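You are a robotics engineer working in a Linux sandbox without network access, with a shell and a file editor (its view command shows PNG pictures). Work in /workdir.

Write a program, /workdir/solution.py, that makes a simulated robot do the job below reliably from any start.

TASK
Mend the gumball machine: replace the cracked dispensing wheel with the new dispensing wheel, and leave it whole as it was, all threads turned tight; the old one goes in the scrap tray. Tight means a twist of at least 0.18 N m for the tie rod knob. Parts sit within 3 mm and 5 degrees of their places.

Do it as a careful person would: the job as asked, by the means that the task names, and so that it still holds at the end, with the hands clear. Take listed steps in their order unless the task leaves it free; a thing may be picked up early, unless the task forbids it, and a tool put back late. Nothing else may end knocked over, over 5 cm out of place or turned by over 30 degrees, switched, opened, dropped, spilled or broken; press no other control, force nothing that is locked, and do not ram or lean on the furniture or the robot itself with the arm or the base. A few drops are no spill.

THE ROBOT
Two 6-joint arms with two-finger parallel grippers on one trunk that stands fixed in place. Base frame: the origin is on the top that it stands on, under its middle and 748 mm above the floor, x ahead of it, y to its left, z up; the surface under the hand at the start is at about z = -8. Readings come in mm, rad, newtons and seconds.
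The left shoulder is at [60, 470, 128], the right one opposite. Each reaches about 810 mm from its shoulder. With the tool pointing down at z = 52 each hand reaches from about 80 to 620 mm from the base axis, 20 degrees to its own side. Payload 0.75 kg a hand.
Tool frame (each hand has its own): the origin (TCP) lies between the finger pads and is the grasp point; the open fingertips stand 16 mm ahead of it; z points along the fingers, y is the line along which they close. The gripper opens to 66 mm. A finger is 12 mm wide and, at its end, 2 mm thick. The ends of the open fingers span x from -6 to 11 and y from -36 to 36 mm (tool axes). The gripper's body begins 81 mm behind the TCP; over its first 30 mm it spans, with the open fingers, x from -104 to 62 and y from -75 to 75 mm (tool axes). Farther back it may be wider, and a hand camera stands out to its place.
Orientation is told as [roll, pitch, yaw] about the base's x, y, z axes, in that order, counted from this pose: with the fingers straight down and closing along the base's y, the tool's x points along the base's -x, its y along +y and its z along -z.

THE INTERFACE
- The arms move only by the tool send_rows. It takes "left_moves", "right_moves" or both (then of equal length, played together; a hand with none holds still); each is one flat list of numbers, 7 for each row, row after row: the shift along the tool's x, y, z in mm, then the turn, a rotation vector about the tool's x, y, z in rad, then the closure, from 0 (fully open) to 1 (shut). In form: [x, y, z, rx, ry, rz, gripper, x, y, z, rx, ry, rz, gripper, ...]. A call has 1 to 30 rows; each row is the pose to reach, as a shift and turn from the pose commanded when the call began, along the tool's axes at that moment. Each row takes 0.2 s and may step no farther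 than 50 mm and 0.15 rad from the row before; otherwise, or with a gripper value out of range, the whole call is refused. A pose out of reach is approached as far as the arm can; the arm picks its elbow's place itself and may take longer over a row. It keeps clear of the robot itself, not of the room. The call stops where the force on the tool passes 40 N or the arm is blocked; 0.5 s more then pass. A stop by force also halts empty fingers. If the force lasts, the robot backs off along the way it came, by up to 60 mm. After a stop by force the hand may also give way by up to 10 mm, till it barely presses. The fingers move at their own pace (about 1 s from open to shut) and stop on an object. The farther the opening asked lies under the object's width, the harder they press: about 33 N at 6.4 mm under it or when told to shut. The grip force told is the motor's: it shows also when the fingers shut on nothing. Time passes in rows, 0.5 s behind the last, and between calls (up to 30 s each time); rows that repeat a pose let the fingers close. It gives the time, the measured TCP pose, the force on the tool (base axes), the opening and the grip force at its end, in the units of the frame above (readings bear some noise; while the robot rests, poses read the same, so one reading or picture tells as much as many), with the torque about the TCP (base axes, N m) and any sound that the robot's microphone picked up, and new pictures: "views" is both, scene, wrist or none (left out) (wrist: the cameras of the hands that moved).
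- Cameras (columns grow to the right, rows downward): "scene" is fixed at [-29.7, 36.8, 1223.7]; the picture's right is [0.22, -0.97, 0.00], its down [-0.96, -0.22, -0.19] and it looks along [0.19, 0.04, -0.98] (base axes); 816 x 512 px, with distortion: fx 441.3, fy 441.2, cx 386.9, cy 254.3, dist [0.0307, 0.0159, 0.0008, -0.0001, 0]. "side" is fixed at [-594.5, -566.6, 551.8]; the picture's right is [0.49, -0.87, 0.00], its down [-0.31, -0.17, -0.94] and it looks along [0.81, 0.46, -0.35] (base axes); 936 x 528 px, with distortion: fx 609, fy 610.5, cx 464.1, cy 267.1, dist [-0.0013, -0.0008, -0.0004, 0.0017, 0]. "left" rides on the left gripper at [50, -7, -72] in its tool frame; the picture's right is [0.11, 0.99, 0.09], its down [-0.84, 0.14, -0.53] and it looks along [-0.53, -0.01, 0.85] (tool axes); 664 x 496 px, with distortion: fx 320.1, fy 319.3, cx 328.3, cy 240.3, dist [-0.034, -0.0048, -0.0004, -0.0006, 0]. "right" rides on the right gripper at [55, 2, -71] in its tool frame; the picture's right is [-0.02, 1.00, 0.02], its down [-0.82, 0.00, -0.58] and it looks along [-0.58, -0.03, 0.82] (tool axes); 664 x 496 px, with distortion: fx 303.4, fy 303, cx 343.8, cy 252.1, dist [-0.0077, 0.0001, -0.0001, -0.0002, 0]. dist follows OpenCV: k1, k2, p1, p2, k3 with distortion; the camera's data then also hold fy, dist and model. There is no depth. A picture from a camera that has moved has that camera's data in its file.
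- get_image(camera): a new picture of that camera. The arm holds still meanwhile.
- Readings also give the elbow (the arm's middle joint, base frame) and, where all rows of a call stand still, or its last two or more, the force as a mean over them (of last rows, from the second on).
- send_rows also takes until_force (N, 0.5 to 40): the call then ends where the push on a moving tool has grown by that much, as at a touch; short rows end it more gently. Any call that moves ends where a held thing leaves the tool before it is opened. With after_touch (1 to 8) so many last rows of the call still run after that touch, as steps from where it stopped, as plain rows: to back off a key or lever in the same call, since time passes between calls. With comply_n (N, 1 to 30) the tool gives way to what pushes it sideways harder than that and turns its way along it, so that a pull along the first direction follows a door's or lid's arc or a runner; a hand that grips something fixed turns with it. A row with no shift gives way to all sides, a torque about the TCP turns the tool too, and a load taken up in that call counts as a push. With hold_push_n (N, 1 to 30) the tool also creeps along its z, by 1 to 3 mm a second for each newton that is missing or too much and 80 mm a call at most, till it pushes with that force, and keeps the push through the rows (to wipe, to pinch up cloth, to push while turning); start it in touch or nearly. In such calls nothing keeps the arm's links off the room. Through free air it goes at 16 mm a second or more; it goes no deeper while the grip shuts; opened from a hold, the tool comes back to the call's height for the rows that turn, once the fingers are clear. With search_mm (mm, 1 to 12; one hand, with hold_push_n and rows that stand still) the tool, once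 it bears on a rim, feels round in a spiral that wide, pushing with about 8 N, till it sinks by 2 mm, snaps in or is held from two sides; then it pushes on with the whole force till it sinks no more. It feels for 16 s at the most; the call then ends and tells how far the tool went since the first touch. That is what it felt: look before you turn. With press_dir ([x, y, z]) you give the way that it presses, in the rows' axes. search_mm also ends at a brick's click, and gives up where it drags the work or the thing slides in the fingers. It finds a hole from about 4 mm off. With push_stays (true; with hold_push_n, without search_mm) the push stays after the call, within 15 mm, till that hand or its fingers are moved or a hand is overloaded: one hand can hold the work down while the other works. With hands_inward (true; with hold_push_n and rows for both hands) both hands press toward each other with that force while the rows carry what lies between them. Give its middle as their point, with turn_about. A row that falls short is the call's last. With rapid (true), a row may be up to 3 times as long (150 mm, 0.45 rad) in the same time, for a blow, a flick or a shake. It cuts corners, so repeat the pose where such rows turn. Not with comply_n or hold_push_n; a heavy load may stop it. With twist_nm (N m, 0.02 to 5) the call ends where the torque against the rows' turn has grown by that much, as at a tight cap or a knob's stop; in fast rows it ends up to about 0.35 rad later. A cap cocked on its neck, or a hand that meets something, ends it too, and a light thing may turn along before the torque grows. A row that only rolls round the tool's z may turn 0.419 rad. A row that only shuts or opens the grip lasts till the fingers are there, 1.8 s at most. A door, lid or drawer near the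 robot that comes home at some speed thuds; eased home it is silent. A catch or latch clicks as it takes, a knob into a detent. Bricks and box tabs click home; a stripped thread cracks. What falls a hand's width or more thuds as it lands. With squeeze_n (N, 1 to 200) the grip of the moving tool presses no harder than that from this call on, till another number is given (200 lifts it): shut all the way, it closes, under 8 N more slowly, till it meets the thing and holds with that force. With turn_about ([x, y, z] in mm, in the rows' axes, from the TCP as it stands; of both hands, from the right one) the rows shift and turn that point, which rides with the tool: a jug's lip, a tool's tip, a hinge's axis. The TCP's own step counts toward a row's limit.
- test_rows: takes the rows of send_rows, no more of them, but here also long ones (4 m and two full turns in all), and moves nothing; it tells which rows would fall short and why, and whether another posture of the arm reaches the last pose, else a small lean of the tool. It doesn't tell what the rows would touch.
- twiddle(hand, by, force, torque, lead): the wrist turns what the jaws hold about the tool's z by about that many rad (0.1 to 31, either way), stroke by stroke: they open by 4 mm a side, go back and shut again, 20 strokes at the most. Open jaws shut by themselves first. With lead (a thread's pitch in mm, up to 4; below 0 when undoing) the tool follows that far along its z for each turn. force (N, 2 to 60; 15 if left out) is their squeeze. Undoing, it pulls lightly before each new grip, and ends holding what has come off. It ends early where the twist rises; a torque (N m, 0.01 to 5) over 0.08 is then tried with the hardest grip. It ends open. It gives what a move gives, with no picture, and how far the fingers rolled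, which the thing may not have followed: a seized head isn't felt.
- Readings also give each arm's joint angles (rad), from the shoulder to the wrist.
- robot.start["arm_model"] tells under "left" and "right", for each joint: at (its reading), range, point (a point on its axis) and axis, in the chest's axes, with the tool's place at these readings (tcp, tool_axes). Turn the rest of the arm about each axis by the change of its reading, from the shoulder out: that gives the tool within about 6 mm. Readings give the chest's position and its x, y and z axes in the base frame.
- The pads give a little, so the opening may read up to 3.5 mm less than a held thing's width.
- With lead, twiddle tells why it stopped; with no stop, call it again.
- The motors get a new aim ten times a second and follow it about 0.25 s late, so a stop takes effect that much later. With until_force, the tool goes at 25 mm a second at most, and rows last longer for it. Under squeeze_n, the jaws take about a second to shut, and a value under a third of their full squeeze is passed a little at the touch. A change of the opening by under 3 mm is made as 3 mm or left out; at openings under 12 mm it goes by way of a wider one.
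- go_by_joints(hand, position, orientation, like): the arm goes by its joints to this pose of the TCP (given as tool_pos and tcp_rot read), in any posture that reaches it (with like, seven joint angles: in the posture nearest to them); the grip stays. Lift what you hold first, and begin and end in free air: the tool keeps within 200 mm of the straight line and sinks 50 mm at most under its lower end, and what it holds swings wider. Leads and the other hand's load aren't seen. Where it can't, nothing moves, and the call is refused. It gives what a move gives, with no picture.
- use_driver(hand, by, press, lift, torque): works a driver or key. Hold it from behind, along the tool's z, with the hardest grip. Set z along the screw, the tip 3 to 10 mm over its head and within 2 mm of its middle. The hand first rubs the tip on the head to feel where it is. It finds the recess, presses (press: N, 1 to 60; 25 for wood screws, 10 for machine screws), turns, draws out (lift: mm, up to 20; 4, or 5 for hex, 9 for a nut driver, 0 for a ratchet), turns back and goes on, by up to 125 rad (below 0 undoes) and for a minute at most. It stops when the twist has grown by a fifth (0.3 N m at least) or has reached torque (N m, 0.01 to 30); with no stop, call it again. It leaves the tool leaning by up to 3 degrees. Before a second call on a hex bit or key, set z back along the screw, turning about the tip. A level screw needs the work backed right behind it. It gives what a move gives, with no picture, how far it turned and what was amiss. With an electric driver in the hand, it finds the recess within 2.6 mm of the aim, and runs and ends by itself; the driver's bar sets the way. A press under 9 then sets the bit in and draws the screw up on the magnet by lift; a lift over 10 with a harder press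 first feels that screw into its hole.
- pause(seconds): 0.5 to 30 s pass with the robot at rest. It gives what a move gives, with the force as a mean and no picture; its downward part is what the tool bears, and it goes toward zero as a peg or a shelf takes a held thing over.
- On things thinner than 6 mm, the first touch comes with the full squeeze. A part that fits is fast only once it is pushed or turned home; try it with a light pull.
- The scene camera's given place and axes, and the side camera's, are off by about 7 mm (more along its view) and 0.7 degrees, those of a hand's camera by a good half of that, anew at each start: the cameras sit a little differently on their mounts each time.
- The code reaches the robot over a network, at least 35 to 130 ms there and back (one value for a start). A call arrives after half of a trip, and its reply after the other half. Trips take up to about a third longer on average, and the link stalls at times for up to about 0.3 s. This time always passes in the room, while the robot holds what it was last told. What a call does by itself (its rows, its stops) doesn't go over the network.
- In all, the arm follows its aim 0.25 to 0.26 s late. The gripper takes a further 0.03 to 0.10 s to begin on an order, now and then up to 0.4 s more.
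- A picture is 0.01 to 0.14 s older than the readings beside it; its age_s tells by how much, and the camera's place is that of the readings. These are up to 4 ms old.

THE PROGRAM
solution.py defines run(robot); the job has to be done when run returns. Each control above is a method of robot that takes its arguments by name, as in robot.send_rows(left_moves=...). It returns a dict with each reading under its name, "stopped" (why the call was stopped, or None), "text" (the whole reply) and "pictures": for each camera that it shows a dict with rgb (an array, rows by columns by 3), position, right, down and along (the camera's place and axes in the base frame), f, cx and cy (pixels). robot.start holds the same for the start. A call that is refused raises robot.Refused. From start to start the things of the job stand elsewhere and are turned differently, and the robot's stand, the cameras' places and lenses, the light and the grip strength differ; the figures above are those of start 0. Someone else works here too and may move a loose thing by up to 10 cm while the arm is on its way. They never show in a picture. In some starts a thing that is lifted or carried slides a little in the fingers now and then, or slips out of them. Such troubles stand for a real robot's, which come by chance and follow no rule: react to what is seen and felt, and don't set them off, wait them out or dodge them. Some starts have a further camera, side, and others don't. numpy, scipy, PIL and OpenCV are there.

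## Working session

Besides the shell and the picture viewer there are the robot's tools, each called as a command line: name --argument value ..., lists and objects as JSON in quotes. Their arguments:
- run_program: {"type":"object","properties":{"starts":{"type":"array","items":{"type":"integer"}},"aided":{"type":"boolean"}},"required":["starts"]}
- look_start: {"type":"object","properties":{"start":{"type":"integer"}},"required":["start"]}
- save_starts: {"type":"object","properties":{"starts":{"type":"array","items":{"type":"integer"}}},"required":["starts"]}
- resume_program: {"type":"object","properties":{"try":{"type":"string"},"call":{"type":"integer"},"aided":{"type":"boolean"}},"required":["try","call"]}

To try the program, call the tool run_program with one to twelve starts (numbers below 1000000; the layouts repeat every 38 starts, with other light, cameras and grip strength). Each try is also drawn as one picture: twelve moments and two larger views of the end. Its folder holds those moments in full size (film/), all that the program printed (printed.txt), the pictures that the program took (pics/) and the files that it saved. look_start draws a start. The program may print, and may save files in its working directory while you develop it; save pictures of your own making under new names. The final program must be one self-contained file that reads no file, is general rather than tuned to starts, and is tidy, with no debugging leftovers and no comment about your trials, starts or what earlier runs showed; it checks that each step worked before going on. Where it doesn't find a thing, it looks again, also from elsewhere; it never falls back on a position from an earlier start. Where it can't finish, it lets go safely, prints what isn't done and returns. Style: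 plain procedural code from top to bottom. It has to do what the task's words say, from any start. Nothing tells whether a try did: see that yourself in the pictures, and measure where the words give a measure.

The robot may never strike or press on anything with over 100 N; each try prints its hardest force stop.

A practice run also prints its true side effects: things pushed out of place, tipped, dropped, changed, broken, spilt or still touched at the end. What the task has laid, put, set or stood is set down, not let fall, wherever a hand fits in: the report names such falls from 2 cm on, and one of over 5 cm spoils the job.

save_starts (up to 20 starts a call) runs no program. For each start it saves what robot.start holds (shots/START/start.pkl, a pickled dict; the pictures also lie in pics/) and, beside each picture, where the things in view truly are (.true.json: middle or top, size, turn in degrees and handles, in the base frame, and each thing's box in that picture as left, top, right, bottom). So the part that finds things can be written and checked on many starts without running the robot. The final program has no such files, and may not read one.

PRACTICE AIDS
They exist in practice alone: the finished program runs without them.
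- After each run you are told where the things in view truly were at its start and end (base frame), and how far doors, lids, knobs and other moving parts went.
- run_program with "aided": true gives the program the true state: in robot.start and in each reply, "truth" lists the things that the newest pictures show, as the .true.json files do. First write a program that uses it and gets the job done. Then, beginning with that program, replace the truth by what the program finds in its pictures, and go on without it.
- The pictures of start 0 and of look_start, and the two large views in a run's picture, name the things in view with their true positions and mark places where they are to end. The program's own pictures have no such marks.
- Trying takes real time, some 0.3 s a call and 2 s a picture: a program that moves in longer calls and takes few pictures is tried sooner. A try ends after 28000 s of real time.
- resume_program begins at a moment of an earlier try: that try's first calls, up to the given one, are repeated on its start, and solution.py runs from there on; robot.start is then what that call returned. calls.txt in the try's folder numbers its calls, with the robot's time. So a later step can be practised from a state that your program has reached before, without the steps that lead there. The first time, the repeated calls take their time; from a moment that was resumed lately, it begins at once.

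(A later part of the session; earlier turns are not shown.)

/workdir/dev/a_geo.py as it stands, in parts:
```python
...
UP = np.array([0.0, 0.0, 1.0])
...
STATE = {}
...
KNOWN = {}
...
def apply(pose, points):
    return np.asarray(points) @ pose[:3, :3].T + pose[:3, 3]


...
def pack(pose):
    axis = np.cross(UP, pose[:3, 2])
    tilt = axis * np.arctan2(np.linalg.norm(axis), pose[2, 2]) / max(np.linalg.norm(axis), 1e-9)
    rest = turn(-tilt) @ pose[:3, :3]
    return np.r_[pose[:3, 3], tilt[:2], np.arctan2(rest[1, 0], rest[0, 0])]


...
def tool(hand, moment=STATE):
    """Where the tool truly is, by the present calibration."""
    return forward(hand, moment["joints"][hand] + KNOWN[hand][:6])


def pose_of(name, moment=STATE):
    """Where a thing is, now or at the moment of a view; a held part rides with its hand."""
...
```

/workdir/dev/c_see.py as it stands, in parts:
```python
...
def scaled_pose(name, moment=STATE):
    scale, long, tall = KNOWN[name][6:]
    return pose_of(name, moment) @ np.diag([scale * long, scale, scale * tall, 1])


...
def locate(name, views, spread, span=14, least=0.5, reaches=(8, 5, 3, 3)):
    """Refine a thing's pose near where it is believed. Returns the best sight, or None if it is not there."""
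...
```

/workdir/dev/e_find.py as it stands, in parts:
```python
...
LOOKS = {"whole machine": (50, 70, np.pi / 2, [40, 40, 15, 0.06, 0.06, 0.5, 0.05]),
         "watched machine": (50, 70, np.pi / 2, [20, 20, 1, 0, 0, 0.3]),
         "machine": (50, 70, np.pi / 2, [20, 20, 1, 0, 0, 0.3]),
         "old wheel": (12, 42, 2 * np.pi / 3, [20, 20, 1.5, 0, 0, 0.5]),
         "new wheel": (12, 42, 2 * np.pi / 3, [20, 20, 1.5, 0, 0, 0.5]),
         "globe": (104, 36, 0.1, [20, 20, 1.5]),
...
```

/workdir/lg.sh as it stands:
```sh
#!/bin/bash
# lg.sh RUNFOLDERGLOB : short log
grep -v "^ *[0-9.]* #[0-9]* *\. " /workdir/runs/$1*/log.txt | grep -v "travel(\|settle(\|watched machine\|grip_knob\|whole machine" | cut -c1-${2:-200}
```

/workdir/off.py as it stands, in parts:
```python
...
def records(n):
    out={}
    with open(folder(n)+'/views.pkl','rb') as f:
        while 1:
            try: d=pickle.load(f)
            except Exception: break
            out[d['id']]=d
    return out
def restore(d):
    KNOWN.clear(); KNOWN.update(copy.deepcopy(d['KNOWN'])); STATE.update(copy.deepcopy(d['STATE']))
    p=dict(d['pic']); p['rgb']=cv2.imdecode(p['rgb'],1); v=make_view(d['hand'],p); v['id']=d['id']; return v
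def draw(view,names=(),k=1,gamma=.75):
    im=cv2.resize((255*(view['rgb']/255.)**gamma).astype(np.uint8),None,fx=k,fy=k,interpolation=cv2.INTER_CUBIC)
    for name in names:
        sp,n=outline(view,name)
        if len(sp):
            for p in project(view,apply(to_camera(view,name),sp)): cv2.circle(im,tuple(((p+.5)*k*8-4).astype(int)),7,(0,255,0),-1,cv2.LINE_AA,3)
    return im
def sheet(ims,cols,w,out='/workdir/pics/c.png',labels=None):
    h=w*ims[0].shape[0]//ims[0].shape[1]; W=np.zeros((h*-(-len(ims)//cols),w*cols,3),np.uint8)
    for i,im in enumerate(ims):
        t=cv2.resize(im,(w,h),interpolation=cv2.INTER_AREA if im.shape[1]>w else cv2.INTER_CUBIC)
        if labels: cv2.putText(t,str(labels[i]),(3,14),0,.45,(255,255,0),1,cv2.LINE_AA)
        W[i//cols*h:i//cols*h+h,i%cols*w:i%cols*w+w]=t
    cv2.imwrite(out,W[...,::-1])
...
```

```bash
cd /workdir; grep -n "into_stand" -A75 runs/017_start0/log.txt | cut -c1-170 | sed 's/^[0-9]*-//' | sed 's/  */ /g'; ./lg.sh 017_start1 | tail -8;  tail -4 runs/017_start1/log.txt | cut -c1-170
```

```text
220: 210.2 #144 into_stand(left rod)
 210.2 #144 put(left rod 24.58)
 210.2 #144 travel(left P[220.5 275. 215.2] h-0.83 l0.79)
 214.5 #145 . l n18 P[221.6 274.4 214.6] h-0.81 l0.81 F[1.3, -1.5, 1.8] T[0.06, 0.04, -0.04] gap 30.0 gf 33 
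 214.5 #146 locate(rod v146 20 0.35) -> sight(0.86 n138) [221.7 269.9 59.2 | -1.6 -0.2 20.4 | 1.001 1.00 1.00] ERR [-1.6 7.1 -1.8] yaw 178.0 tilt 3
 214.5 #146 settle(left P[223.6 272.6 206.6] h-0.83 l0.79 0.80 5.00 [110.34 -0.68 109.54])
 215.7 #147 . l n2 P[222.2 273.3 201.3] h-0.84 l0.78 F[0.2, -1.1, 1.2] T[0.05, 0.06, 0.08] gap 30.0 gf 33 
 216.7 #148 . l n2 P[223. 274.2 200.6] h-0.82 l0.78 F[-1.0, 1.0, -2.8] T[-0.08, -0.04, 0.0] gap 30.0 gf 33 
 217.7 #149 . l n2 P[224. 273.8 203.9] h-0.83 l0.78 F[-1.3, 0.0, -3.3] T[-0.06, -0.05, 0.04] gap 30.0 gf 34 
 218.5 #150 . l n1 P[224. 272.7 207.2] h-0.84 l0.79 F[0.6, 0.7, -3.1] T[0.07, 0.04, -0.02] gap 30.0 gf 33 
 219.3 #151 . l n1 P[222.8 271.7 207.7] h-0.84 l0.79 F[1.0, -2.8, 1.6] T[0.05, 0.1, 0.03] gap 30.0 gf 33 
 220.1 #152 . l n1 P[224.1 272.7 206.9] h-0.84 l0.79 F[0.9, -0.1, 2.4] T[0.07, 0.07, -0.01] gap 30.0 gf 33 
 220.1 #152 lower(left P[223.6 272.6 158. ] h-0.83 l0.79 )
 220.9 #153 . l n1 P[224.5 272.8 203.6] h-0.83 l0.79 F[0.3, 0.5, 1.2] T[0.08, 0.08, 0.01] gap 30.0 gf 33 
 221.7 #154 . l n1 P[223.6 271.4 201. ] h-0.83 l0.79 F[0.0, 0.0, 1.3] T[0.1, 0.06, 0.03] gap 30.0 gf 33 
 222.6 #155 . l n1 P[222.9 271.5 200.1] h-0.85 l0.79 F[-0.3, -1.6, 5.0] T[0.2, 0.12, 0.03] gap 30.0 gf 32 
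 223.4 #156 . l n1 P[223.8 271.4 200.4] h-0.83 l0.80 F[0.5, 0.4, 7.2] T[0.1, 0.21, -0.07] gap 30.0 gf 33 
 224.2 #157 . l n1 P[224.2 271.2 200.2] h-0.83 l0.80 F[-3.3, -0.1, 11.5] T[0.22, 0.09, 0.05] gap 30.0 gf 33 
 225.1 #158 . l n1 P[223.9 272. 200.3] h-0.83 l0.79 F[-1.6, 0.3, 3.6] T[-0.26, -0.15, 0.07] gap 30.0 gf 33 
 225.1 #158 lower -> 42.27 
 226.1 #159 . l n2 P[223.3 273.9 206.6] h-0.83 l0.77 F[0.7, 1.4, -3.8] T[-0.06, -0.01, -0.01] gap 30.0 gf 34 
 226.1 #159 travel(left P[223.6 272.6 210.6] h-0.83 l0.79)
 227.2 #160 . l n3 P[223.2 273.1 210.8] h-0.83 l0.77 F[-1.0, -0.6, 1.8] T[0.12, 0.08, -0.03] gap 30.0 gf 33 
 227.2 #161 locate(rod v161 20 0.35) -> sight(0.86 n139) [220.9 273.6 55.4 | 0.2 0.6 19.9 | 1.001 1.00 1.00] ERR [-1.3 7.4 -0.6] yaw 177.0 tilt 1
 227.2 #161 settle(left P[223.7 272.4 206.5] h-0.84 l0.78 0.80 5.00 [109.96 -1.2 109.85])
 228.4 #162 . l n1 P[224.3 272.8 205.7] h-0.83 l0.79 F[-0.5, -0.5, 1.6] T[0.05, 0.04, 0.06] gap 30.0 gf 33 
 229.2 #163 . l n1 P[223.8 272.7 203.6] h-0.83 l0.78 F[-1.6, 0.3, -3.9] T[0.01, 0.03, 0.03] gap 30.0 gf 33 
 230.0 #164 . l n1 P[224.5 273. 206.1] h-0.83 l0.78 F[0.7, 1.7, -4.1] T[-0.02, -0.05, -0.02] gap 30.0 gf 33 
 230.0 #164 lower(left P[223.7 272.4 157.9] h-0.84 l0.78 )
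 230.8 #165 . l n1 P[223.4 271.8 205. ] h-0.84 l0.79 F[1.4, -1.6, 1.8] T[0.1, 0.07, 0.02] gap 30.0 gf 33 
 231.6 #166 . l n1 P[224.1 272.6 201.4] h-0.82 l0.78 F[-0.9, -0.2, 0.9] T[0.05, 0.03, 0.02] gap 30.0 gf 33 
 232.3 #167 . l n1 P[224.6 271.4 200.4] h-0.83 l0.78 F[-0.6, 1.2, 3.7] T[0.07, 0.16, -0.01] gap 30.0 gf 33 
 233.1 #168 . l n1 P[224.3 272.3 200.2] h-0.84 l0.79 F[0.1, -2.2, 5.8] T[0.13, -0.04, 0.07] gap 30.0 gf 33 
 233.9 #169 . l n1 P[224.6 271.8 200.1] h-0.85 l0.80 F[-0.7, -0.5, 10.8] T[0.33, 0.0, 0.05] gap 30.0 gf 33 
 234.7 #170 . l n1 P[224.5 271.9 200.2] h-0.85 l0.80 F[0.3, -1.5, 5.9] T[-0.12, -0.34, 0.03] gap 30.0 gf 33 
 234.7 #170 lower -> 42.21 
 235.7 #171 . l n2 P[223. 274.5 205. ] h-0.83 l0.76 F[-1.0, 1.6, -3.3] T[-0.05, -0.04, 0.02] gap 30.0 gf 33 
 235.7 #171 travel(left P[223.7 272.4 210.5] h-0.84 l0.78)
 236.9 #172 . l n3 P[223.1 271.4 209.5] h-0.84 l0.77 F[0.7, 0.2, 1.5] T[0.06, 0.06, 0.01] gap 30.0 gf 33 
 236.9 #173 locate(rod v173 20 0.35) -> sight(0.84 n139) [221.7 272.0 54.1 | 0.1 0.2 20.0 | 1.001 1.00 1.00] ERR [-1. 7.9 -0.8] yaw 177.0 tilt 1
 236.9 #173 settle(left P[226. 270. 206.4] h-0.84 l0.78 0.80 5.00 [109.49 -1.22 110.2 ])
 237.9 #174 . l n1 P[225.5 269.6 204.5] h-0.84 l0.77 F[-0.9, -0.8, 2.0] T[0.11, 0.05, 0.01] gap 30.0 gf 33 
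 238.7 #175 . l n1 P[225.6 270.3 203.8] h-0.84 l0.77 F[0.4, 0.8, -2.7] T[-0.05, -0.03, -0.01] gap 30.0 gf 33 
 239.4 #176 . l n1 P[225.7 269.1 206.8] h-0.84 l0.77 F[-1.1, 0.3, -4.1] T[0.01, 0.07, 0.04] gap 30.0 gf 33 
 239.4 #176 lower(left P[226. 270. 157.8] h-0.84 l0.78 )
 240.3 #177 . l n1 P[227.3 270.2 206.6] h-0.83 l0.79 F[1.9, -0.2, 0.3] T[-0.03, -0.03, -0.02] gap 30.0 gf 33 
 241.1 #178 . l n1 P[225.7 269.2 203.5] h-0.84 l0.78 F[-0.9, -0.9, 0.5] T[0.02, 0.01, 0.05] gap 30.0 gf 33 
 241.9 #179 . l n1 P[226.7 269.8 201.3] h-0.84 l0.78 F[1.5, 0.4, 1.5] T[0.08, 0.09, -0.05] gap 30.0 gf 33 
 242.7 #180 . l n1 P[226.6 270.4 200.3] h-0.84 l0.78 F[1.5, 0.4, 5.8] T[0.26, 0.17, -0.05] gap 30.0 gf 32 
 243.5 #181 . l n1 P[226.9 269.4 200.3] h-0.84 l0.79 F[0.5, 1.4, 6.4] T[0.24, 0.14, 0.0] gap 30.0 gf 33 
 244.4 #182 . l n1 P[227. 269.1 200.1] h-0.85 l0.79 F[-0.5, -0.5, 8.7] T[0.35, -0.05, 0.01] gap 30.0 gf 33 
 245.3 #183 . l n1 P[227.3 269.7 200.1] h-0.85 l0.79 F[2.0, 0.2, 9.6] T[0.14, -0.46, 0.02] gap 30.0 gf 33 
 246.1 #184 . l n1 P[225.5 271.2 200.1] h-0.84 l0.77 F[-0.8, 0.8, 3.2] T[-0.03, -0.37, 0.05] gap 30.0 gf 33 
 246.1 #184 lower -> 42.22 
 247.1 #185 . l n2 P[225.4 270.2 206.3] h-0.83 l0.76 F[-0.6, 2.7, -4.6] T[-0.07, -0.02, -0.04] gap 30.0 gf 33 
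 247.1 #185 travel(left P[224. 272.2 210.4] h-0.84 l0.78)
 248.2 #186 . l n3 P[223. 271.4 210.3] h-0.84 l0.77 F[0.4, 0.8, 1.2] T[0.07, 0.12, -0.01] gap 30.0 gf 33 
 248.2 #187 locate(rod v187 20 0.35) -> sight(0.83 n138) [222.6 271.5 55.1 | -0.2 -0.5 20.0 | 1.001 1.00 1.00] ERR [-2. 7.9 0.2] yaw 177.0 tilt 2
 248.2 #187 settle(left P[222.8 273.9 206.2] h-0.83 l0.76 0.80 5.00 [108.03 -0.7 111.34])
 249.2 #188 . l n1 P[222.3 272.9 204.8] h-0.84 l0.76 F[-0.3, -2.5, 1.6] T[0.1, 0.1, 0.03] gap 30.0 gf 33 
 249.2 #188 lower(left P[222.8 273.9 157.6] h-0.83 l0.76 )
 250.0 #189 . l n1 P[222.3 273.3 201.7] h-0.82 l0.76 F[0.2, -2.6, 2.5] T[0.08, 0.09, 0.05] gap 30.0 gf 33 
 250.8 #190 . l n1 P[222.9 273.5 200.3] h-0.84 l0.77 F[-0.8, -1.5, 5.0] T[0.14, 0.24, 0.06] gap 30.0 gf 33 
 251.6 #191 . l n1 P[223.5 273.5 200.4] h-0.83 l0.77 F[-3.0, -0.4, 5.6] T[0.05, 0.09, 0.0] gap 30.0 gf 34 
 252.4 #192 . l n1 P[223.9 272.6 200.5] h-0.83 l0.77 F[-1.5, 2.1, 7.8] T[-0.11, 0.12, -0.03] gap 30.0 gf 34 
 253.1 #193 . l n1 P[223.5 272.4 200.4] h-0.84 l0.77 F[-2.2, -1.6, 12.7] T[-0.08, -0.04, 0.05] gap 30.0 gf 33 
 253.9 #194 . l n1 P[222.7 273.7 200.6] h-0.84 l0.76 F[-1.7, -0.9, 5.3] T[-0.32, -0.18, 0.01] gap 30.0 gf 33 
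 253.9 #194 lower -> 42.74 
 254.9 #195 . l n2 P[223.8 277.2 205.2] h-0.83 l0.73 F[0.8, 1.5, -3.8] T[-0.08, -0.03, -0.04] gap 30.0 gf 32 
 254.9 #195 travel(left P[224.8 271.7 210.2] h-0.83 l0.76)
 256.1 #196 . l n3 P[224.2 271.9 209.7] h-0.84 l0.75 F[1.2, 1.6, 0.7] T[0.03, 0.03, -0.02] gap 30.0 gf 33 
 256.1 #197 locate(rod v197 20 0.35) -> sight(0.77 n142) [222.5 271.6 54.8 | -0.6 -0.2 19.7 | 1.001 1.00 1.00] ERR [-2.7 9.4 -0.1] yaw 177.0 tilt 2
 256.1 #197 settle(left P[227.4 273.1 206. ] h-0.84 l0.74 0.80 5.00 [105.92 -1.48 113.05])
 257.3 #198 . l n2 P[227.1 272.9 204.4] h-0.83 l0.74 F[-1.3, -1.0, 2.0] T[0.07, 0.09, 0.07] gap 30.0 gf 33 
 258.1 #199 . l n1 P[228.8 273.3 204.1] h-0.83 l0.74 F[0.0, 1.9, -2.6] T[-0.07, 0.01, -0.02] gap 30.0 gf 33 
 258.9 #200 . l n1 P[226.9 273.2 205. ] h-0.84 l0.74 F[1.0, 0.6, -3.8] T[-0.09, -0.04, -0.04] gap 30.0 gf 33 
  49.8 #34  search(new wheel )
  52.0 #36    recognize(new wheel v36) -> sight(0.99 n72) [-2.6 -201.9 -1.0 | 0.0 0.0 8.1 | 0.859 1.00 1.00] ERR [ 3.4 -2.9  2.1] yaw 128.0 tilt 0
  52.0 #36  search -> sight(0.99 n72) 
  52.0 #36  search(stand )
  53.9 #38    recognize(stand v38) -> sight(0.73 n27) [293.3 -283.2 -1.8 | 0.0 0.0 -25.9 | 0.781 1.00 0.94]
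  53.9 #38  search -> sight(0.73 n27) 
  53.9 #38  inspect(left stand 190 )
  53.9 #38  END cpu 8
  53.9 #38  search -> sight(0.73 n27) 
  53.9 #38  inspect(left stand 190 )
  53.9 #38    travel(left P[ 306.1 -263.3  135.4] h-1.87 l0.00)
  53.9 #38  END cpu 8
```

```bash
cd /workdir && ./lg.sh 017_start3 | sed 's/  */ /g'
```

```text
 0.0 #0 calibrate()
 11.2 #6 search -> sight(1.00 n81) 
 13.1 #8 search -> sight(0.99 n70) 
 53.5 #34 CAL left [ -6.78 5.29 1.42 2.74 -36. -15.9 0.55 -3.24 7.27 -4.05 0.44 -3.02]
 53.5 #34 CAL right [-11.39 -4.77 0.75 6.34 3.83 -5.85 -0.3 -8.15 5.51 -3.29 -1.28 1.12]
 53.5 #34 CAL machine [153.5 9.5 -4.3 | 0.0 0.0 -2.4 | 0.896 1.00 1.00] lid [153.5 9.5 193.2 | 0.0 0.0 -2.4 | 0.896 1.00 1.00] ERR [ 4.5 -0.5 -0.2] yaw 88.0 tilt 0
 53.5 #34 search(tray )
 55.0 #36 recognize(tray v36) -> sight(0.78 n40) [463.3 477.9 -4.1 | 0.0 0.0 2.3 | 0.986 1.04 1.00] ERR [358.3 207.9 -0.4] yaw 105.0 tilt 0
 55.0 #36 search -> sight(0.78 n40) 
 55.0 #36 search(new wheel )
 57.1 #38 recognize(new wheel v38) -> sight(0.91 n57) [273.8 179.0 -3.9 | 0.0 0.0 50.3 | 0.896 1.00 1.00] ERR [ 5.8 -1. 0.8] yaw -69.0 tilt 0
 57.1 #38 search -> sight(0.91 n57) 
 57.1 #38 search(stand )
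 58.9 #40 recognize(stand v40) -> sight(1.00 n67) [157.7 -326.1 -4.3 | 0.0 0.0 2.8 | 0.906 1.00 0.98]
 58.9 #40 search -> sight(1.00 n67) 
 58.9 #40 inspect(right stand 190 )
 66.4 #44 locate(stand v42,v44 28 0.60) -> sight(1.00 n113) [158.0 -327.3 -4.3 | 0.0 0.0 2.5 | 0.902 1.00 0.98]
 66.4 #44 unscrew(left)
 66.4 #44 sight_machine(left)
 72.7 #48 locate(machine v48 20) -> sight(1.00 n111) [153.6 9.7 -4.4 | 0.0 0.0 -2.4 | 0.896 1.00 1.00]
 192.4 #139 rod_is_free(left)
 192.4 #140 locate(lid v140 20 0.30) -> sight(0.85 n71) [160.0 16.0 192.7 | 0.0 0.0 4.3 | 0.896 1.00 1.00] ERR [ 5. -1. -0.8] yaw 95.0 tilt 0
 193.7 #142 locate(lid v142 20 0.30) -> sight(0.91 n77) [159.7 16.1 192.5 | 0.0 0.0 4.3 | 0.896 1.00 1.00] ERR [ 4.7 -0.9 -1. ] yaw 95.0 tilt 0
 195.0 #143 rod_is_free -> True 
 202.9 #147 sight_machine(right)
 206.7 #151 locate(machine v151 20) -> sight(0.99 n101) [159.3 16.2 -4.5 | 0.0 0.0 4.8 | 0.896 1.00 1.00]
 206.7 #151 transfer(right rod )
 206.7 #151 take(right rod)
 208.9 #153 locate(lid v153 20 0.35) -> sight(0.94 n52) [158.8 15.7 193.1 | 0.0 0.0 4.8 | 0.896 1.00 1.00] ERR [ 3.8 -1.3 -0.3] yaw 95.0 tilt 0
 214.4 #158 lift(right rod)
 218.8 #159 into_stand(right rod)
 218.8 #159 put(right rod 19.67)
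 222.3 #161 locate(rod v161 20 0.35) -> sight(0.89 n146) [169.8 -303.6 249.3 | 1.2 1.3 64.5 | 0.896 1.00 1.00] ERR [ 3.4 -3. -0.7] yaw 42.0 tilt 2
 232.6 #164 lower(right P[ 157.8 -327.4 147.4] h2.52 l0.78 )
 234.9 #167 lower -> 37.79 
 237.0 #170 locate(rod v170 20 0.35) -> sight(0.90 n144) [158.5 -331.9 53.7 | -1.5 -1.0 69.7 | 0.896 1.00 1.00] ERR [ 2.4 -2.1 -0.3] yaw 47.0 tilt 2
 241.3 #175 lower(right P[ 158.3 -327.9 147.3] h2.53 l0.80 )
 250.7 #186 lower -> -0.87 
 254.9 #188 into_stand -> True 
 254.9 #188 find_free_spot(right lid)
 259.3 #190 find_free_spot -> [ 56. -152. -4.26] 
 259.3 #190 transfer(right lid [ 56. -152. -4.26])
 259.3 #190 take(right lid)
 262.3 #192 recognize(lid v192 ) -> sight(1.00 n63) [159.3 16.3 193.1 | 0.0 0.0 4.8 | 0.896 1.00 1.00] ERR [ 4.3 -1.7 -0.3] yaw 95.0 tilt 0
 268.6 #198 lift(right lid)
 269.9 #199 onto_table(right lid [ 56. -152. -4.26])
 269.9 #199 put(right lid )
 273.6 #201 locate(lid v201 20 0.35) -> sight(0.97 n113) [55.2 -150.4 12.9 | 0.1 -0.3 -0.3 | 0.896 1.00 1.00] ERR [ 3.2 -1.4 -0.6] yaw 89.0 tilt 1
 274.9 #202 lower(right P[ 56.1 -151.8 28.1] h1.29 l0.46 )
 278.0 #206 lower -> -1.22 
 281.8 #208 onto_table -> True 
 281.8 #208 find_free_spot(right globe)
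 285.2 #210 find_free_spot -> [ 216. -184. -4.26] 
 285.2 #210 transfer(right globe [ 216. -184. -4.26])
 285.2 #210 take(right globe)
 288.2 #212 recognize(globe v212 ) -> sight(0.90 n137) [159.6 14.8 93.8 | 0.0 0.0 4.8 | 0.896 1.00 1.00] ERR [ 3.6 -1.2 1. ] yaw 95.0 tilt 0
 296.0 #219 lift(right globe)
 297.4 #220 onto_table(right globe [ 216. -184. -4.26])
 297.4 #220 put(right globe )
 300.8 #222 locate(globe v222 20 0.35) -> sight(0.93 n198) [214.5 -184.2 14.6 | 0.6 0.2 -10.2 | 0.896 1.00 1.00] ERR [ 1.7 -2.8 1.9] yaw 80.0 tilt 1
 303.1 #224 lower(right P[ 215.7 -184.6 109. ] h1.11 l0.45 )
 305.7 #227 lower -> 0.91 
 309.6 #229 onto_table -> True 
 309.6 #229 inspect(left tray 260 )
 313.8 #231 locate(tray v231 28 0.60) -> None [463.3 477.9 -4.1 | 0.0 0.0 2.3 | 0.986 1.04 1.00] ERR [358.3 207.9 -0.4] yaw 105.0 tilt 0
 313.8 #231 search(tray )
 318.0 #233 recognize(tray v233) -> sight(0.94 n123) [111.3 271.6 -4.3 | 0.0 0.0 -75.8 | 0.992 0.97 1.00] ERR [ 6.3 1.6 -0.4] yaw 105.0 tilt 0
 318.0 #233 search -> sight(0.94 n123) 
 320.6 #235 locate(tray v235 28 0.60) -> sight(0.94 n158) [110.5 271.4 -4.3 | 0.0 0.0 -76.0 | 0.991 0.98 1.00] ERR [ 5.5 1.4 -0.4] yaw 105.0 tilt 0
 320.6 #235 sight_machine(left)
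 326.7 #239 locate(machine v239 20) -> sight(0.99 n279) [159.5 16.6 -4.3 | 0.0 0.0 4.5 | 0.896 1.00 1.00]
 326.7 #240 recognize(old wheel v240 ) -> sight(0.95 n166) [159.1 18.0 79.7 | 0.0 0.0 -25.5 | 0.896 1.00 1.00] ERR [4.1 1. 1.4] yaw 95.0 tilt 0
 326.7 #240 transfer(left old wheel )
 326.7 #240 take(left old wheel)
 328.6 #242 recognize(old wheel v242 ) -> sight(0.94 n176) [159.2 17.2 80.1 | 0.0 0.0 -25.5 | 0.896 1.00 1.00] ERR [4.2 0.2 1.8] yaw 95.0 tilt 0
 338.4 #252 lift(left old wheel)
 340.6 #253 into_tray(left old wheel)
 340.6 #253 put(left old wheel )
 344.1 #255 locate(old wheel v255 20 0.35) -> sight(0.99 n228) [107.6 266.7 18.2 | -1.4 -0.1 -19.3 | 0.896 1.00 1.00] ERR [4.6 0. 0.9] yaw 101.0 tilt 1
 345.4 #256 lower(left P[110.5 271.4 30.8] h-1.28 l0.29 )
 347.7 #259 lower -> 0.10 
 351.1 #262 recognize(old wheel v262 ) -> sight(0.98 n177) [117.7 271.3 0.1 | 0.0 0.0 -20.7 | 0.896 1.00 1.00] ERR [ 4.7 -0.7 0.8] yaw 100.0 tilt 0
 351.1 #262 inspect(left tray 260 )
 353.5 #264 locate(tray v264 28 0.60) -> sight(0.92 n141) [110.2 271.6 -4.3 | 0.0 0.0 -76.0 | 0.991 0.98 1.00] ERR [ 5.2 1.6 -0.4] yaw 105.0 tilt 0
 353.5 #264 into_tray -> True 
 353.5 #264 transfer(left new wheel )
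 353.5 #264 take(left new wheel)
 358.2 #266 recognize(new wheel v266 ) -> sight(0.99 n179) [272.5 178.8 -4.4 | 0.0 0.0 50.3 | 0.896 1.00 1.00] ERR [ 4.5 -1.2 0.3] yaw -69.0 tilt 0
 364.4 #271 lift(left new wheel)
 365.5 #272 into_machine(left new wheel)
 365.5 #272 put(left new wheel [-0.45 1.65 3.74] 3.50 )
 370.3 #275 locate(new wheel v275 20 0.35) -> sight(0.81 n215) [160.0 17.2 129.9 | 0.1 -1.1 -25.9 | 0.896 1.00 1.00] ERR [ 4.7 -0.8 0.6] yaw -145.0 tilt 1
 374.3 #279 lower(left P[159.5 16.8 110.8] h-1.81 l0.30 )
 383.8 #289 lower -> 0.35 
 387.1 #292 locate(new wheel v292 20) -> sight(0.95 n174) [159.0 17.2 79.7 | -0.3 0.1 -23.3 | 0.896 1.00 1.00] ERR [ 5. -0.7 1.4] yaw -143.0 tilt 0
 387.1 #292 into_machine -> True 
 387.1 #292 sight_machine(right)
 393.6 #296 locate(machine v296 20) -> sight(0.97 n262) [159.8 15.3 -4.3 | 0.0 0.0 4.5 | 0.896 1.00 1.00]
 393.6 #296 transfer(right globe )
 393.6 #296 take(right globe)
 396.2 #298 recognize(globe v298 ) -> sight(0.85 n145) [217.9 -182.2 -3.1 | 0.0 0.0 -10.1 | 0.896 1.00 1.00] ERR [ 1.9 -2.2 1.1] yaw 80.0 tilt 0
 401.6 #302 lift(right globe)
 402.8 #303 into_machine(right globe)
 402.8 #303 put(right globe [0.08] 3.50 )
 406.4 #306 locate(globe v306 20 0.35) -> sight(0.97 n201) [160.7 13.3 122.3 | 0.2 -0.3 4.4 | 0.896 1.00 1.00] ERR [ 4.4 -0.9 1.5] yaw 91.0 tilt 0
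 409.4 #309 lower(right P[159.8 14.6 205.7] h1.02 l0.44 )
 414.1 #314 lower -> 0.96 
 418.1 #317 locate(globe v317 20) -> sight(0.95 n132) [159.0 14.9 93.9 | 0.3 -0.1 4.5 | 0.896 1.00 1.00] ERR [ 3.9 -1.3 1.1] yaw 91.0 tilt 0
 418.1 #317 into_machine -> True 
 418.1 #317 transfer(right lid )
 418.1 #317 take(right lid)
 422.5 #319 recognize(lid v319 ) -> sight(1.00 n90) [57.4 -149.5 -5.9 | 0.0 0.0 -0.1 | 0.896 1.00 1.00] ERR [ 3.4 -1.5 -1.3] yaw 89.0 tilt 0
 430.7 #327 lift(right lid)
 431.9 #328 into_machine(right lid)
 431.9 #328 put(right lid [0.07] 3.50 )
 435.4 #331 locate(lid v331 20 0.35) -> sight(0.95 n110) [161.0 11.2 219.3 | -0.5 0.7 3.6 | 0.896 1.00 1.00] ERR [ 4.2 -1.7 0.8] yaw 93.0 tilt 1
 439.4 #335 lower(right P[158.7 14.2 225.8] h1.35 l0.45 )
 444.1 #340 lower -> -0.18 
 447.3 #343 locate(lid v343 20) -> sight(0.98 n64) [157.7 15.3 192.8 | 1.2 0.3 4.4 | 0.896 1.00 1.00] ERR [ 3.8 -1. -0.6] yaw 94.0 tilt 0
 447.3 #343 into_machine -> True 
 447.3 #343 transfer(right rod )
 447.3 #343 take(right rod)
 453.7 #345 locate(rod v345 20 0.35) -> sight(0.72 n137) [156.2 -326.1 4.9 | -0.6 -1.4 69.9 | 0.896 1.00 1.00] ERR [-0.5 -0.3 -0.1] yaw 47.0 tilt 2
 460.4 #351 lift(right rod)
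 462.6 #352 into_machine(right rod)
 462.6 #352 put(right rod 3.50 )
 464.3 #353 END cpu 17
```

```bash
cd /workdir && tail -5 runs/017_start3/log.txt | cut -c1-170; grep "watched machine" runs/017_start3/log.txt | cut -c1-130 | sed 's/  */ /g' | head -14; grep -n "unscrew" -A42 runs/017_start3/log.txt | grep " \. " | cut -c1-170 | sed 's/^[0-9]*-//' | sed 's/  */ /g'
cat > t1.py <<'EOF'
from off import *
R=records('017_start0')
ref=np.array([36.07,12.18,-1.19,-75.61,-30.35,-27.8,-5.46,-3.87,6.63,9.23,-0.83,-4.92])/U*np.r_[-1,1,1,-1,1,-1,[1]*6]
for i in (146,161,173):
    v=restore(R[i]); print(i,KNOWN['left']*U,STATE['joints']['left'])
    for cal in (KNOWN['left'].copy(),ref):
        KNOWN['left']=cal.copy()
        s=locate('rod',[v],[3,3,4,.03,.03],20,.3)
        print(tool('left')[:3,3],apply(scaled_pose('rod'),77*UP),R[i]['truth']['tie rod knob'],np.degrees(pack(pose_of('rod'))[3:5]))
for cal in (R[36]['KNOWN']['left'].copy(),ref):
  for i in (36,38):
    v=restore(R[i]); KNOWN['left']=cal.copy(); locate('stand',[v],LOOKS['stand'][3],20); print(i,KNOWN['stand'])
sheet([draw(restore(R[i]),n) for i,n in ((36,['stand']),(161,['rod']))],2,664)
EOF
python3 t1.py
```

```text
 462.6 #352    into_machine(right rod)
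 462.6 #352      put(right rod    3.50 )
 462.6 #352        travel(right P[156.6  11.7 373.3] h1.31 l0.77)
 464.3 #353          . r n30 P[ 148.6 -323.7  346.4] h-0.51 l0.80 F[0.8, -3.0, -4.0] T[0.07, 0.05, 0.03] gap 26.5 gf 33 !! ['right hand out of reach, approached as far as
 464.3 #353  END cpu 17
 69.2 #46 locate(watched machine v46 ) -> sight(0.98 n45) [153.8 9.8 -4.3 | 0.0 0.0 -2.5 | 0.896 1.00 1.00]
 78.9 #52 locate(watched machine v52 ) -> sight(0.98 n46) [153.7 10.0 -4.3 | 0.0 0.0 -2.2 | 0.896 1.00 1.00]
 89.0 #59 locate(watched machine v59 ) -> sight(0.98 n47) [153.8 9.9 -4.3 | 0.0 0.0 -2.3 | 0.896 1.00 1.00]
 101.0 #69 locate(watched machine v69 ) -> sight(0.98 n46) [155.3 11.3 -4.3 | 0.0 0.0 -1.2 | 0.896 1.00 1.00]
 111.9 #78 locate(watched machine v78 ) -> sight(0.96 n45) [155.9 12.0 -4.3 | 0.0 0.0 -0.8 | 0.896 1.00 1.00]
 124.4 #89 locate(watched machine v89 ) -> sight(0.98 n44) [155.8 11.9 -4.3 | 0.0 0.0 -0.7 | 0.896 1.00 1.00]
 135.0 #97 locate(watched machine v97 ) -> sight(0.95 n44) [157.1 13.1 -4.3 | 0.0 0.0 0.6 | 0.896 1.00 1.00]
 146.7 #106 locate(watched machine v106 ) -> sight(0.95 n44) [157.1 13.1 -4.3 | 0.0 0.0 0.6 | 0.896 1.00 1.00]
 156.2 #113 locate(watched machine v113 ) -> sight(1.00 n46) [160.2 16.4 -4.3 | 0.0 0.0 4.1 | 0.896 1.00 1.00]
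 166.1 #120 locate(watched machine v120 ) -> sight(1.00 n46) [160.2 16.4 -4.3 | 0.0 0.0 4.1 | 0.896 1.00 1.00]
 178.5 #130 locate(watched machine v130 ) -> sight(1.00 n46) [160.2 16.4 -4.3 | 0.0 0.0 4.0 | 0.896 1.00 1.00]
 186.4 #135 locate(watched machine v135 ) -> sight(1.00 n46) [160.2 16.4 -4.3 | 0.0 0.0 4.1 | 0.896 1.00 1.00]
 204.1 #149 locate(watched machine v149 ) -> sight(0.96 n50) [159.6 16.8 -4.4 | 0.0 0.0 5.0 | 0.896 1.00 1.00]
 323.8 #237 locate(watched machine v237 ) -> sight(1.00 n46) [159.9 16.3 -4.5 | 0.0 0.0 4.1 | 0.896 1.00 1.00]
 69.2 #45 . r n10 P[ 96.7 -298.5 331.1] h1.37 l0.12 F[0.6, -0.5, -3.4] T[0.09, 0.02, 0.1] gap 66.0 gf 0 
 72.7 #47 . l n14 P[124.9 143. 183.4] h-1.36 l0.59 F[0.3, 0.1, 2.3] T[0.09, -0.03, -0.05] gap 66.0 gf 0 
 75.2 #49 . l n8 P[140.8 62.5 247.7] h-1.37 l0.01 F[-1.8, 5.1, -2.6] T[-0.03, -0.06, 0.07] gap 49.9 gf 0 
 77.1 #50 . l n7 P[153. 9.5 235.7] h-1.37 l0.01 F[-1.3, 7.3, -4.8] T[-0.01, 0.01, -0.05] gap 49.9 gf 0 
 78.9 #51 . l n6 P[154.4 8.1 236. ] h2.73 l0.01 F[-1.0, 3.5, -1.4] T[0.03, -0.04, 0.03] gap 49.9 gf 0 
 79.8 #53 . l n1 P[154.5 8.6 231.9] h2.70 l0.02 F[2.0, -9.0, 2.8] T[0.08, 0.0, 0.08] gap 49.9 gf 0 
 80.5 #54 . l n1 P[153.3 10.7 238.1] h2.70 l0.01 F[1.3, -7.7, 3.3] T[0.04, 0.01, -0.06] gap 49.9 gf 0 
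 81.7 #55 . l n1 P[153.2 10.4 238.1] h2.70 l0.01 F[0.3, -1.2, -0.4] T[-0.21, -0.02, -0.04] gap 26.8 gf 33 
 84.7 #56 . l n12 P[154.8 11.1 238.8] h0.81 l0.01 F[0.1, 2.8, -8.9] T[-0.26, -0.14, -0.08] gap 26.8 gf 33 
 86.1 #57 . l n1 P[154.7 10. 238.5] h0.82 l0.01 F[1.1, -5.3, 3.2] T[0.06, 0.0, -0.02] gap 42.6 gf 0 
 89.0 #58 . l n11 P[154.8 12.6 240.3] h2.73 l0.00 F[-0.5, 1.1, -2.7] T[-0.04, 0.0, 0.08] gap 42.6 gf 0 
 89.9 #60 . l n1 P[152.4 11.3 242.9] h2.70 l0.01 F[-2.0, 7.0, -3.7] T[-0.04, -0.01, 0.05] gap 42.6 gf 0 
 90.7 #61 . l n1 P[152.2 9.3 238. ] h2.70 l0.00 F[-1.4, 7.2, -3.6] T[-0.03, -0.01, -0.09] gap 42.6 gf 0 
 91.4 #62 . l n1 P[152.7 7.5 238. ] h2.71 l0.01 F[0.1, -4.3, 2.8] T[0.04, -0.02, -0.09] gap 42.6 gf 0 
 92.2 #63 . l n1 P[152.8 11.4 237.9] h2.71 l0.01 F[0.1, -1.0, -2.0] T[-0.02, -0.04, 0.08] gap 42.6 gf 0 
 93.0 #64 . l n1 P[153.5 9.6 238.1] h2.71 l0.00 F[-0.7, -2.6, -0.7] T[0.04, 0.02, 0.05] gap 42.6 gf 0 
 94.3 #65 . l n1 P[154. 9.7 238.1] h2.71 l0.00 F[1.4, -5.5, 1.7] T[-0.08, 0.08, 0.07] gap 26.8 gf 32 
 97.3 #66 . l n12 P[156.2 11.6 239. ] h0.82 l0.01 F[-0.2, 3.3, -0.6] T[0.17, 0.13, -0.09] gap 26.8 gf 33 
 98.2 #67 . l n1 P[156.1 11.2 240.7] h0.83 l0.00 F[-0.5, 2.8, -2.5] T[-0.07, 0.0, -0.05] gap 42.6 gf 0 
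 101.0 #68 . l n11 P[156.6 10.1 241.5] h2.74 l0.00 F[0.8, -3.7, 0.9] T[-0.05, 0.06, 0.06] gap 42.6 gf 0 
 101.9 #70 . l n1 P[152.8 11.2 237.4] h2.70 l0.01 F[2.2, -7.7, 2.2] T[-0.01, -0.02, 0.07] gap 42.6 gf 0 
 102.7 #71 . l n1 P[153.6 10.2 237.7] h2.70 l0.00 F[0.4, -2.1, -1.1] T[0.02, 0.06, -0.06] gap 42.6 gf 0 
 103.4 #72 . l n1 P[153.7 11.2 240.1] h2.71 l0.00 F[0.7, -3.4, -1.0] T[-0.04, 0.02, -0.06] gap 42.6 gf 0 
 104.2 #73 . l n1 P[154.5 11.9 240.6] h2.71 l0.00 F[-0.3, -0.5, -1.0] T[0.01, 0.05, -0.09] gap 42.6 gf 0 
 105.2 #74 . l n1 P[155. 11.7 240.6] h2.72 l0.00 F[-0.3, -0.4, -1.0] T[-0.04, 0.02, -0.06] gap 26.8 gf 33 
 108.2 #75 . l n12 P[156.8 12.3 241.2] h0.83 l0.00 F[0.2, -2.3, -0.4] T[0.16, -0.01, -0.11] gap 26.8 gf 34 
146 [-31.32  12.3   -0.53  75.97 -27.1   29.6   -5.45  -4.11   6.5    6.36  -0.67  -5.71] [-0.9  -0.88  2.49  0.03  0.74 -0.19]
[221.62 274.44 214.58] [221.41 272.13 136.18] {'name': 'tie rod knob', 'centre': [223.0, 265.0, 138.0], 'size': [31.0, 31.0, 154.0], 'yaw': 178.0, 'tilt': 3, 'foot_top_z': [60.0, 215.0]} [-1.61 -0.22]
[220.93 273.19 215.36] [220.19 270.88 136.99] {'name': 'tie rod knob', 'centre': [223.0, 265.0, 138.0], 'size': [31.0, 31.0, 154.0], 'yaw': 178.0, 'tilt': 3, 'foot_top_z': [60.0, 215.0]} [-1.83 -0.15]
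161 [-31.32  12.3   -0.53  75.97 -27.1   29.6   -5.45  -4.11   6.5    6.36  -0.67  -5.71] [-0.9  -0.85  2.47  0.02  0.77 -0.17]
[223.16 273.1  210.79] [221.73 273.39 132.41] {'name': 'tie rod knob', 'centre': [223.0, 266.0, 133.0], 'size': [31.0, 31.0, 154.0], 'yaw': 177.0, 'tilt': 1, 'foot_top_z': [56.0, 211.0]} [0.15 0.58]
[222.47 271.82 211.56] [220.75 271.94 133.2 ] {'name': 'tie rod knob', 'centre': [223.0, 266.0, 133.0], 'size': [31.0, 31.0, 154.0], 'yaw': 177.0, 'tilt': 1, 'foot_top_z': [56.0, 211.0]} [-0.11  0.62]
173 [-31.32  12.3   -0.53  75.97 -27.1   29.6   -5.45  -4.11   6.5    6.36  -0.67  -5.71] [-0.92 -0.84  2.47  0.05  0.76 -0.2 ]
[223.11 271.42 209.48] [222.01 271.83 131.17] {'name': 'tie rod knob', 'centre': [223.0, 264.0, 132.0], 'size': [31.0, 31.0, 154.0], 'yaw': 177.0, 'tilt': 1, 'foot_top_z': [55.0, 209.0]} [0.11 0.18]
[222.41 270.13 210.24] [221.41 270.04 131.86] {'name': 'tie rod knob', 'centre': [223.0, 264.0, 132.0], 'size': [31.0, 31.0, 154.0], 'yaw': 177.0, 'tilt': 1, 'foot_top_z': [55.0, 209.0]} [-0.19  0.15]Traceback (most recent call last):
  File "/workdir/t1.py", line 12, in <module>
    v=restore(R[i]); KNOWN['left']=cal.copy(); locate('stand',[v],LOOKS['stand'][3],20); print(i,KNOWN['stand'])
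                                               ~~~~~~^^^^^^^^^^^^^^^^^^^^^^^^^^^^^^^^^^
  File "c_see", line 208, in locate
KeyError: 'stand'
```

```bash
cd /workdir && ./lg.sh 017_start0 | sed 's/  */ /g' | head -32; cat > t1.py <<'EOF'
from off import *
R=records('017_start0')
print(R.keys())
sheet([draw(restore(R[i]),n) for i,n in ((161,['rod']),(173,['rod']))],2,664)
EOF
python3 t1.py; ls runs/017_start0/film
```

```text
 0.0 #0 calibrate()
 10.8 #6 search -> sight(0.86 n96) 
 12.7 #8 search -> sight(0.93 n87) 
 52.8 #34 CAL left [-31.32 12.3 -0.53 75.97 -27.1 29.6 -5.45 -4.11 6.5 6.36 -0.67 -5.71]
 52.8 #34 CAL right [-11.5 -0.15 -1.5 18.75 4.84 -23.92 4.28 0.7 -2.71 1.58 6.48 0.06]
 52.8 #34 CAL machine [197.6 -25.4 -8.1 | 0.0 0.0 -6.5 | 1.001 1.00 1.00] lid [197.6 -25.4 212.3 | 0.0 0.0 -6.5 | 1.001 1.00 1.00] ERR [ 1.6 1.6 -0.7] yaw -96.0 tilt 0
 52.8 #34 search(tray )
 54.4 #36 recognize(tray v36) -> sight(0.90 n89) [213.9 -338.8 -8.1 | 0.0 0.0 -79.9 | 0.959 0.99 1.00] ERR [ 0.9 1.2 -0.8] yaw -79.0 tilt 0
 54.4 #36 search -> sight(0.90 n89) 
 54.4 #36 search(new wheel )
 56.5 #38 recognize(new wheel v38) -> sight(0.95 n94) [32.4 -210.0 -7.3 | 0.0 0.0 15.2 | 1.001 1.00 1.00] ERR [0.4 3. 0.1] yaw -104.0 tilt 0
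 56.5 #38 search -> sight(0.95 n94) 
 56.5 #38 search(stand )
 58.5 #40 recognize(stand v40) -> sight(1.00 n92) [224.3 272.7 -8.1 | 0.0 0.0 -1.4 | 1.009 1.00 1.00]
 58.5 #40 search -> sight(1.00 n92) 
 58.5 #40 inspect(left stand 190 )
 65.6 #44 locate(stand v42,v44 28 0.60) -> sight(1.00 n148) [223.1 272.5 -8.3 | 0.0 0.0 -1.5 | 1.003 1.00 0.99]
 65.6 #44 unscrew(right)
 65.6 #44 sight_machine(right)
 72.2 #48 locate(machine v48 20) -> sight(0.90 n125) [197.6 -25.3 -7.9 | 0.0 0.0 -6.3 | 1.001 1.00 1.00]
 182.5 #124 rod_is_free(right)
 182.5 #125 locate(lid v125 20 0.30) -> sight(0.94 n77) [197.1 -26.7 211.0 | 0.0 0.0 -6.3 | 1.001 1.00 1.00] ERR [ 1.1 1.3 -2. ] yaw -96.0 tilt 0
 183.8 #127 locate(lid v127 20 0.30) -> sight(0.95 n74) [196.7 -26.7 210.9 | 0.0 0.0 -6.3 | 1.001 1.00 1.00] ERR [ 0.7 1.3 -2.1] yaw -96.0 tilt 0
 185.3 #128 rod_is_free -> True 
 192.7 #132 sight_machine(left)
 196.7 #136 locate(machine v136 20) -> sight(0.79 n108) [197.5 -24.8 -8.1 | 0.0 0.0 -6.5 | 1.001 1.00 1.00]
 196.7 #136 transfer(left rod )
 196.7 #136 take(left rod)
 199.9 #138 locate(lid v138 20 0.35) -> sight(0.99 n74) [197.4 -23.8 212.5 | 0.0 0.0 -6.5 | 1.001 1.00 1.00] ERR [ 1.4 3.2 -0.5] yaw -96.0 tilt 0
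 205.6 #143 lift(left rod)
 210.2 #144 into_stand(left rod)
 210.2 #144 put(left rod 24.58)
dict_keys([2, 4, 6, 8, 10, 12, 14, 16, 18, 20, 23, 25, 27, 29, 31, 33, 36, 38, 40, 42, 44, 46, 48, 55, 60, 66, 74, 82, 92, 100, 105, 111, 116, 121, 125, 127, 134, 136, 138, 146, 161, 173, 187, 197, 210, 224, 239, 250, 266, 279, 296])
00_0s.png
01_24s.png
02_41s.png
03_66s.png
04_85s.png
05_111s.png
06_133s.png
07_165s.png
08_194s.png
09_239s.png
10_281s.png
11_346s.png
```

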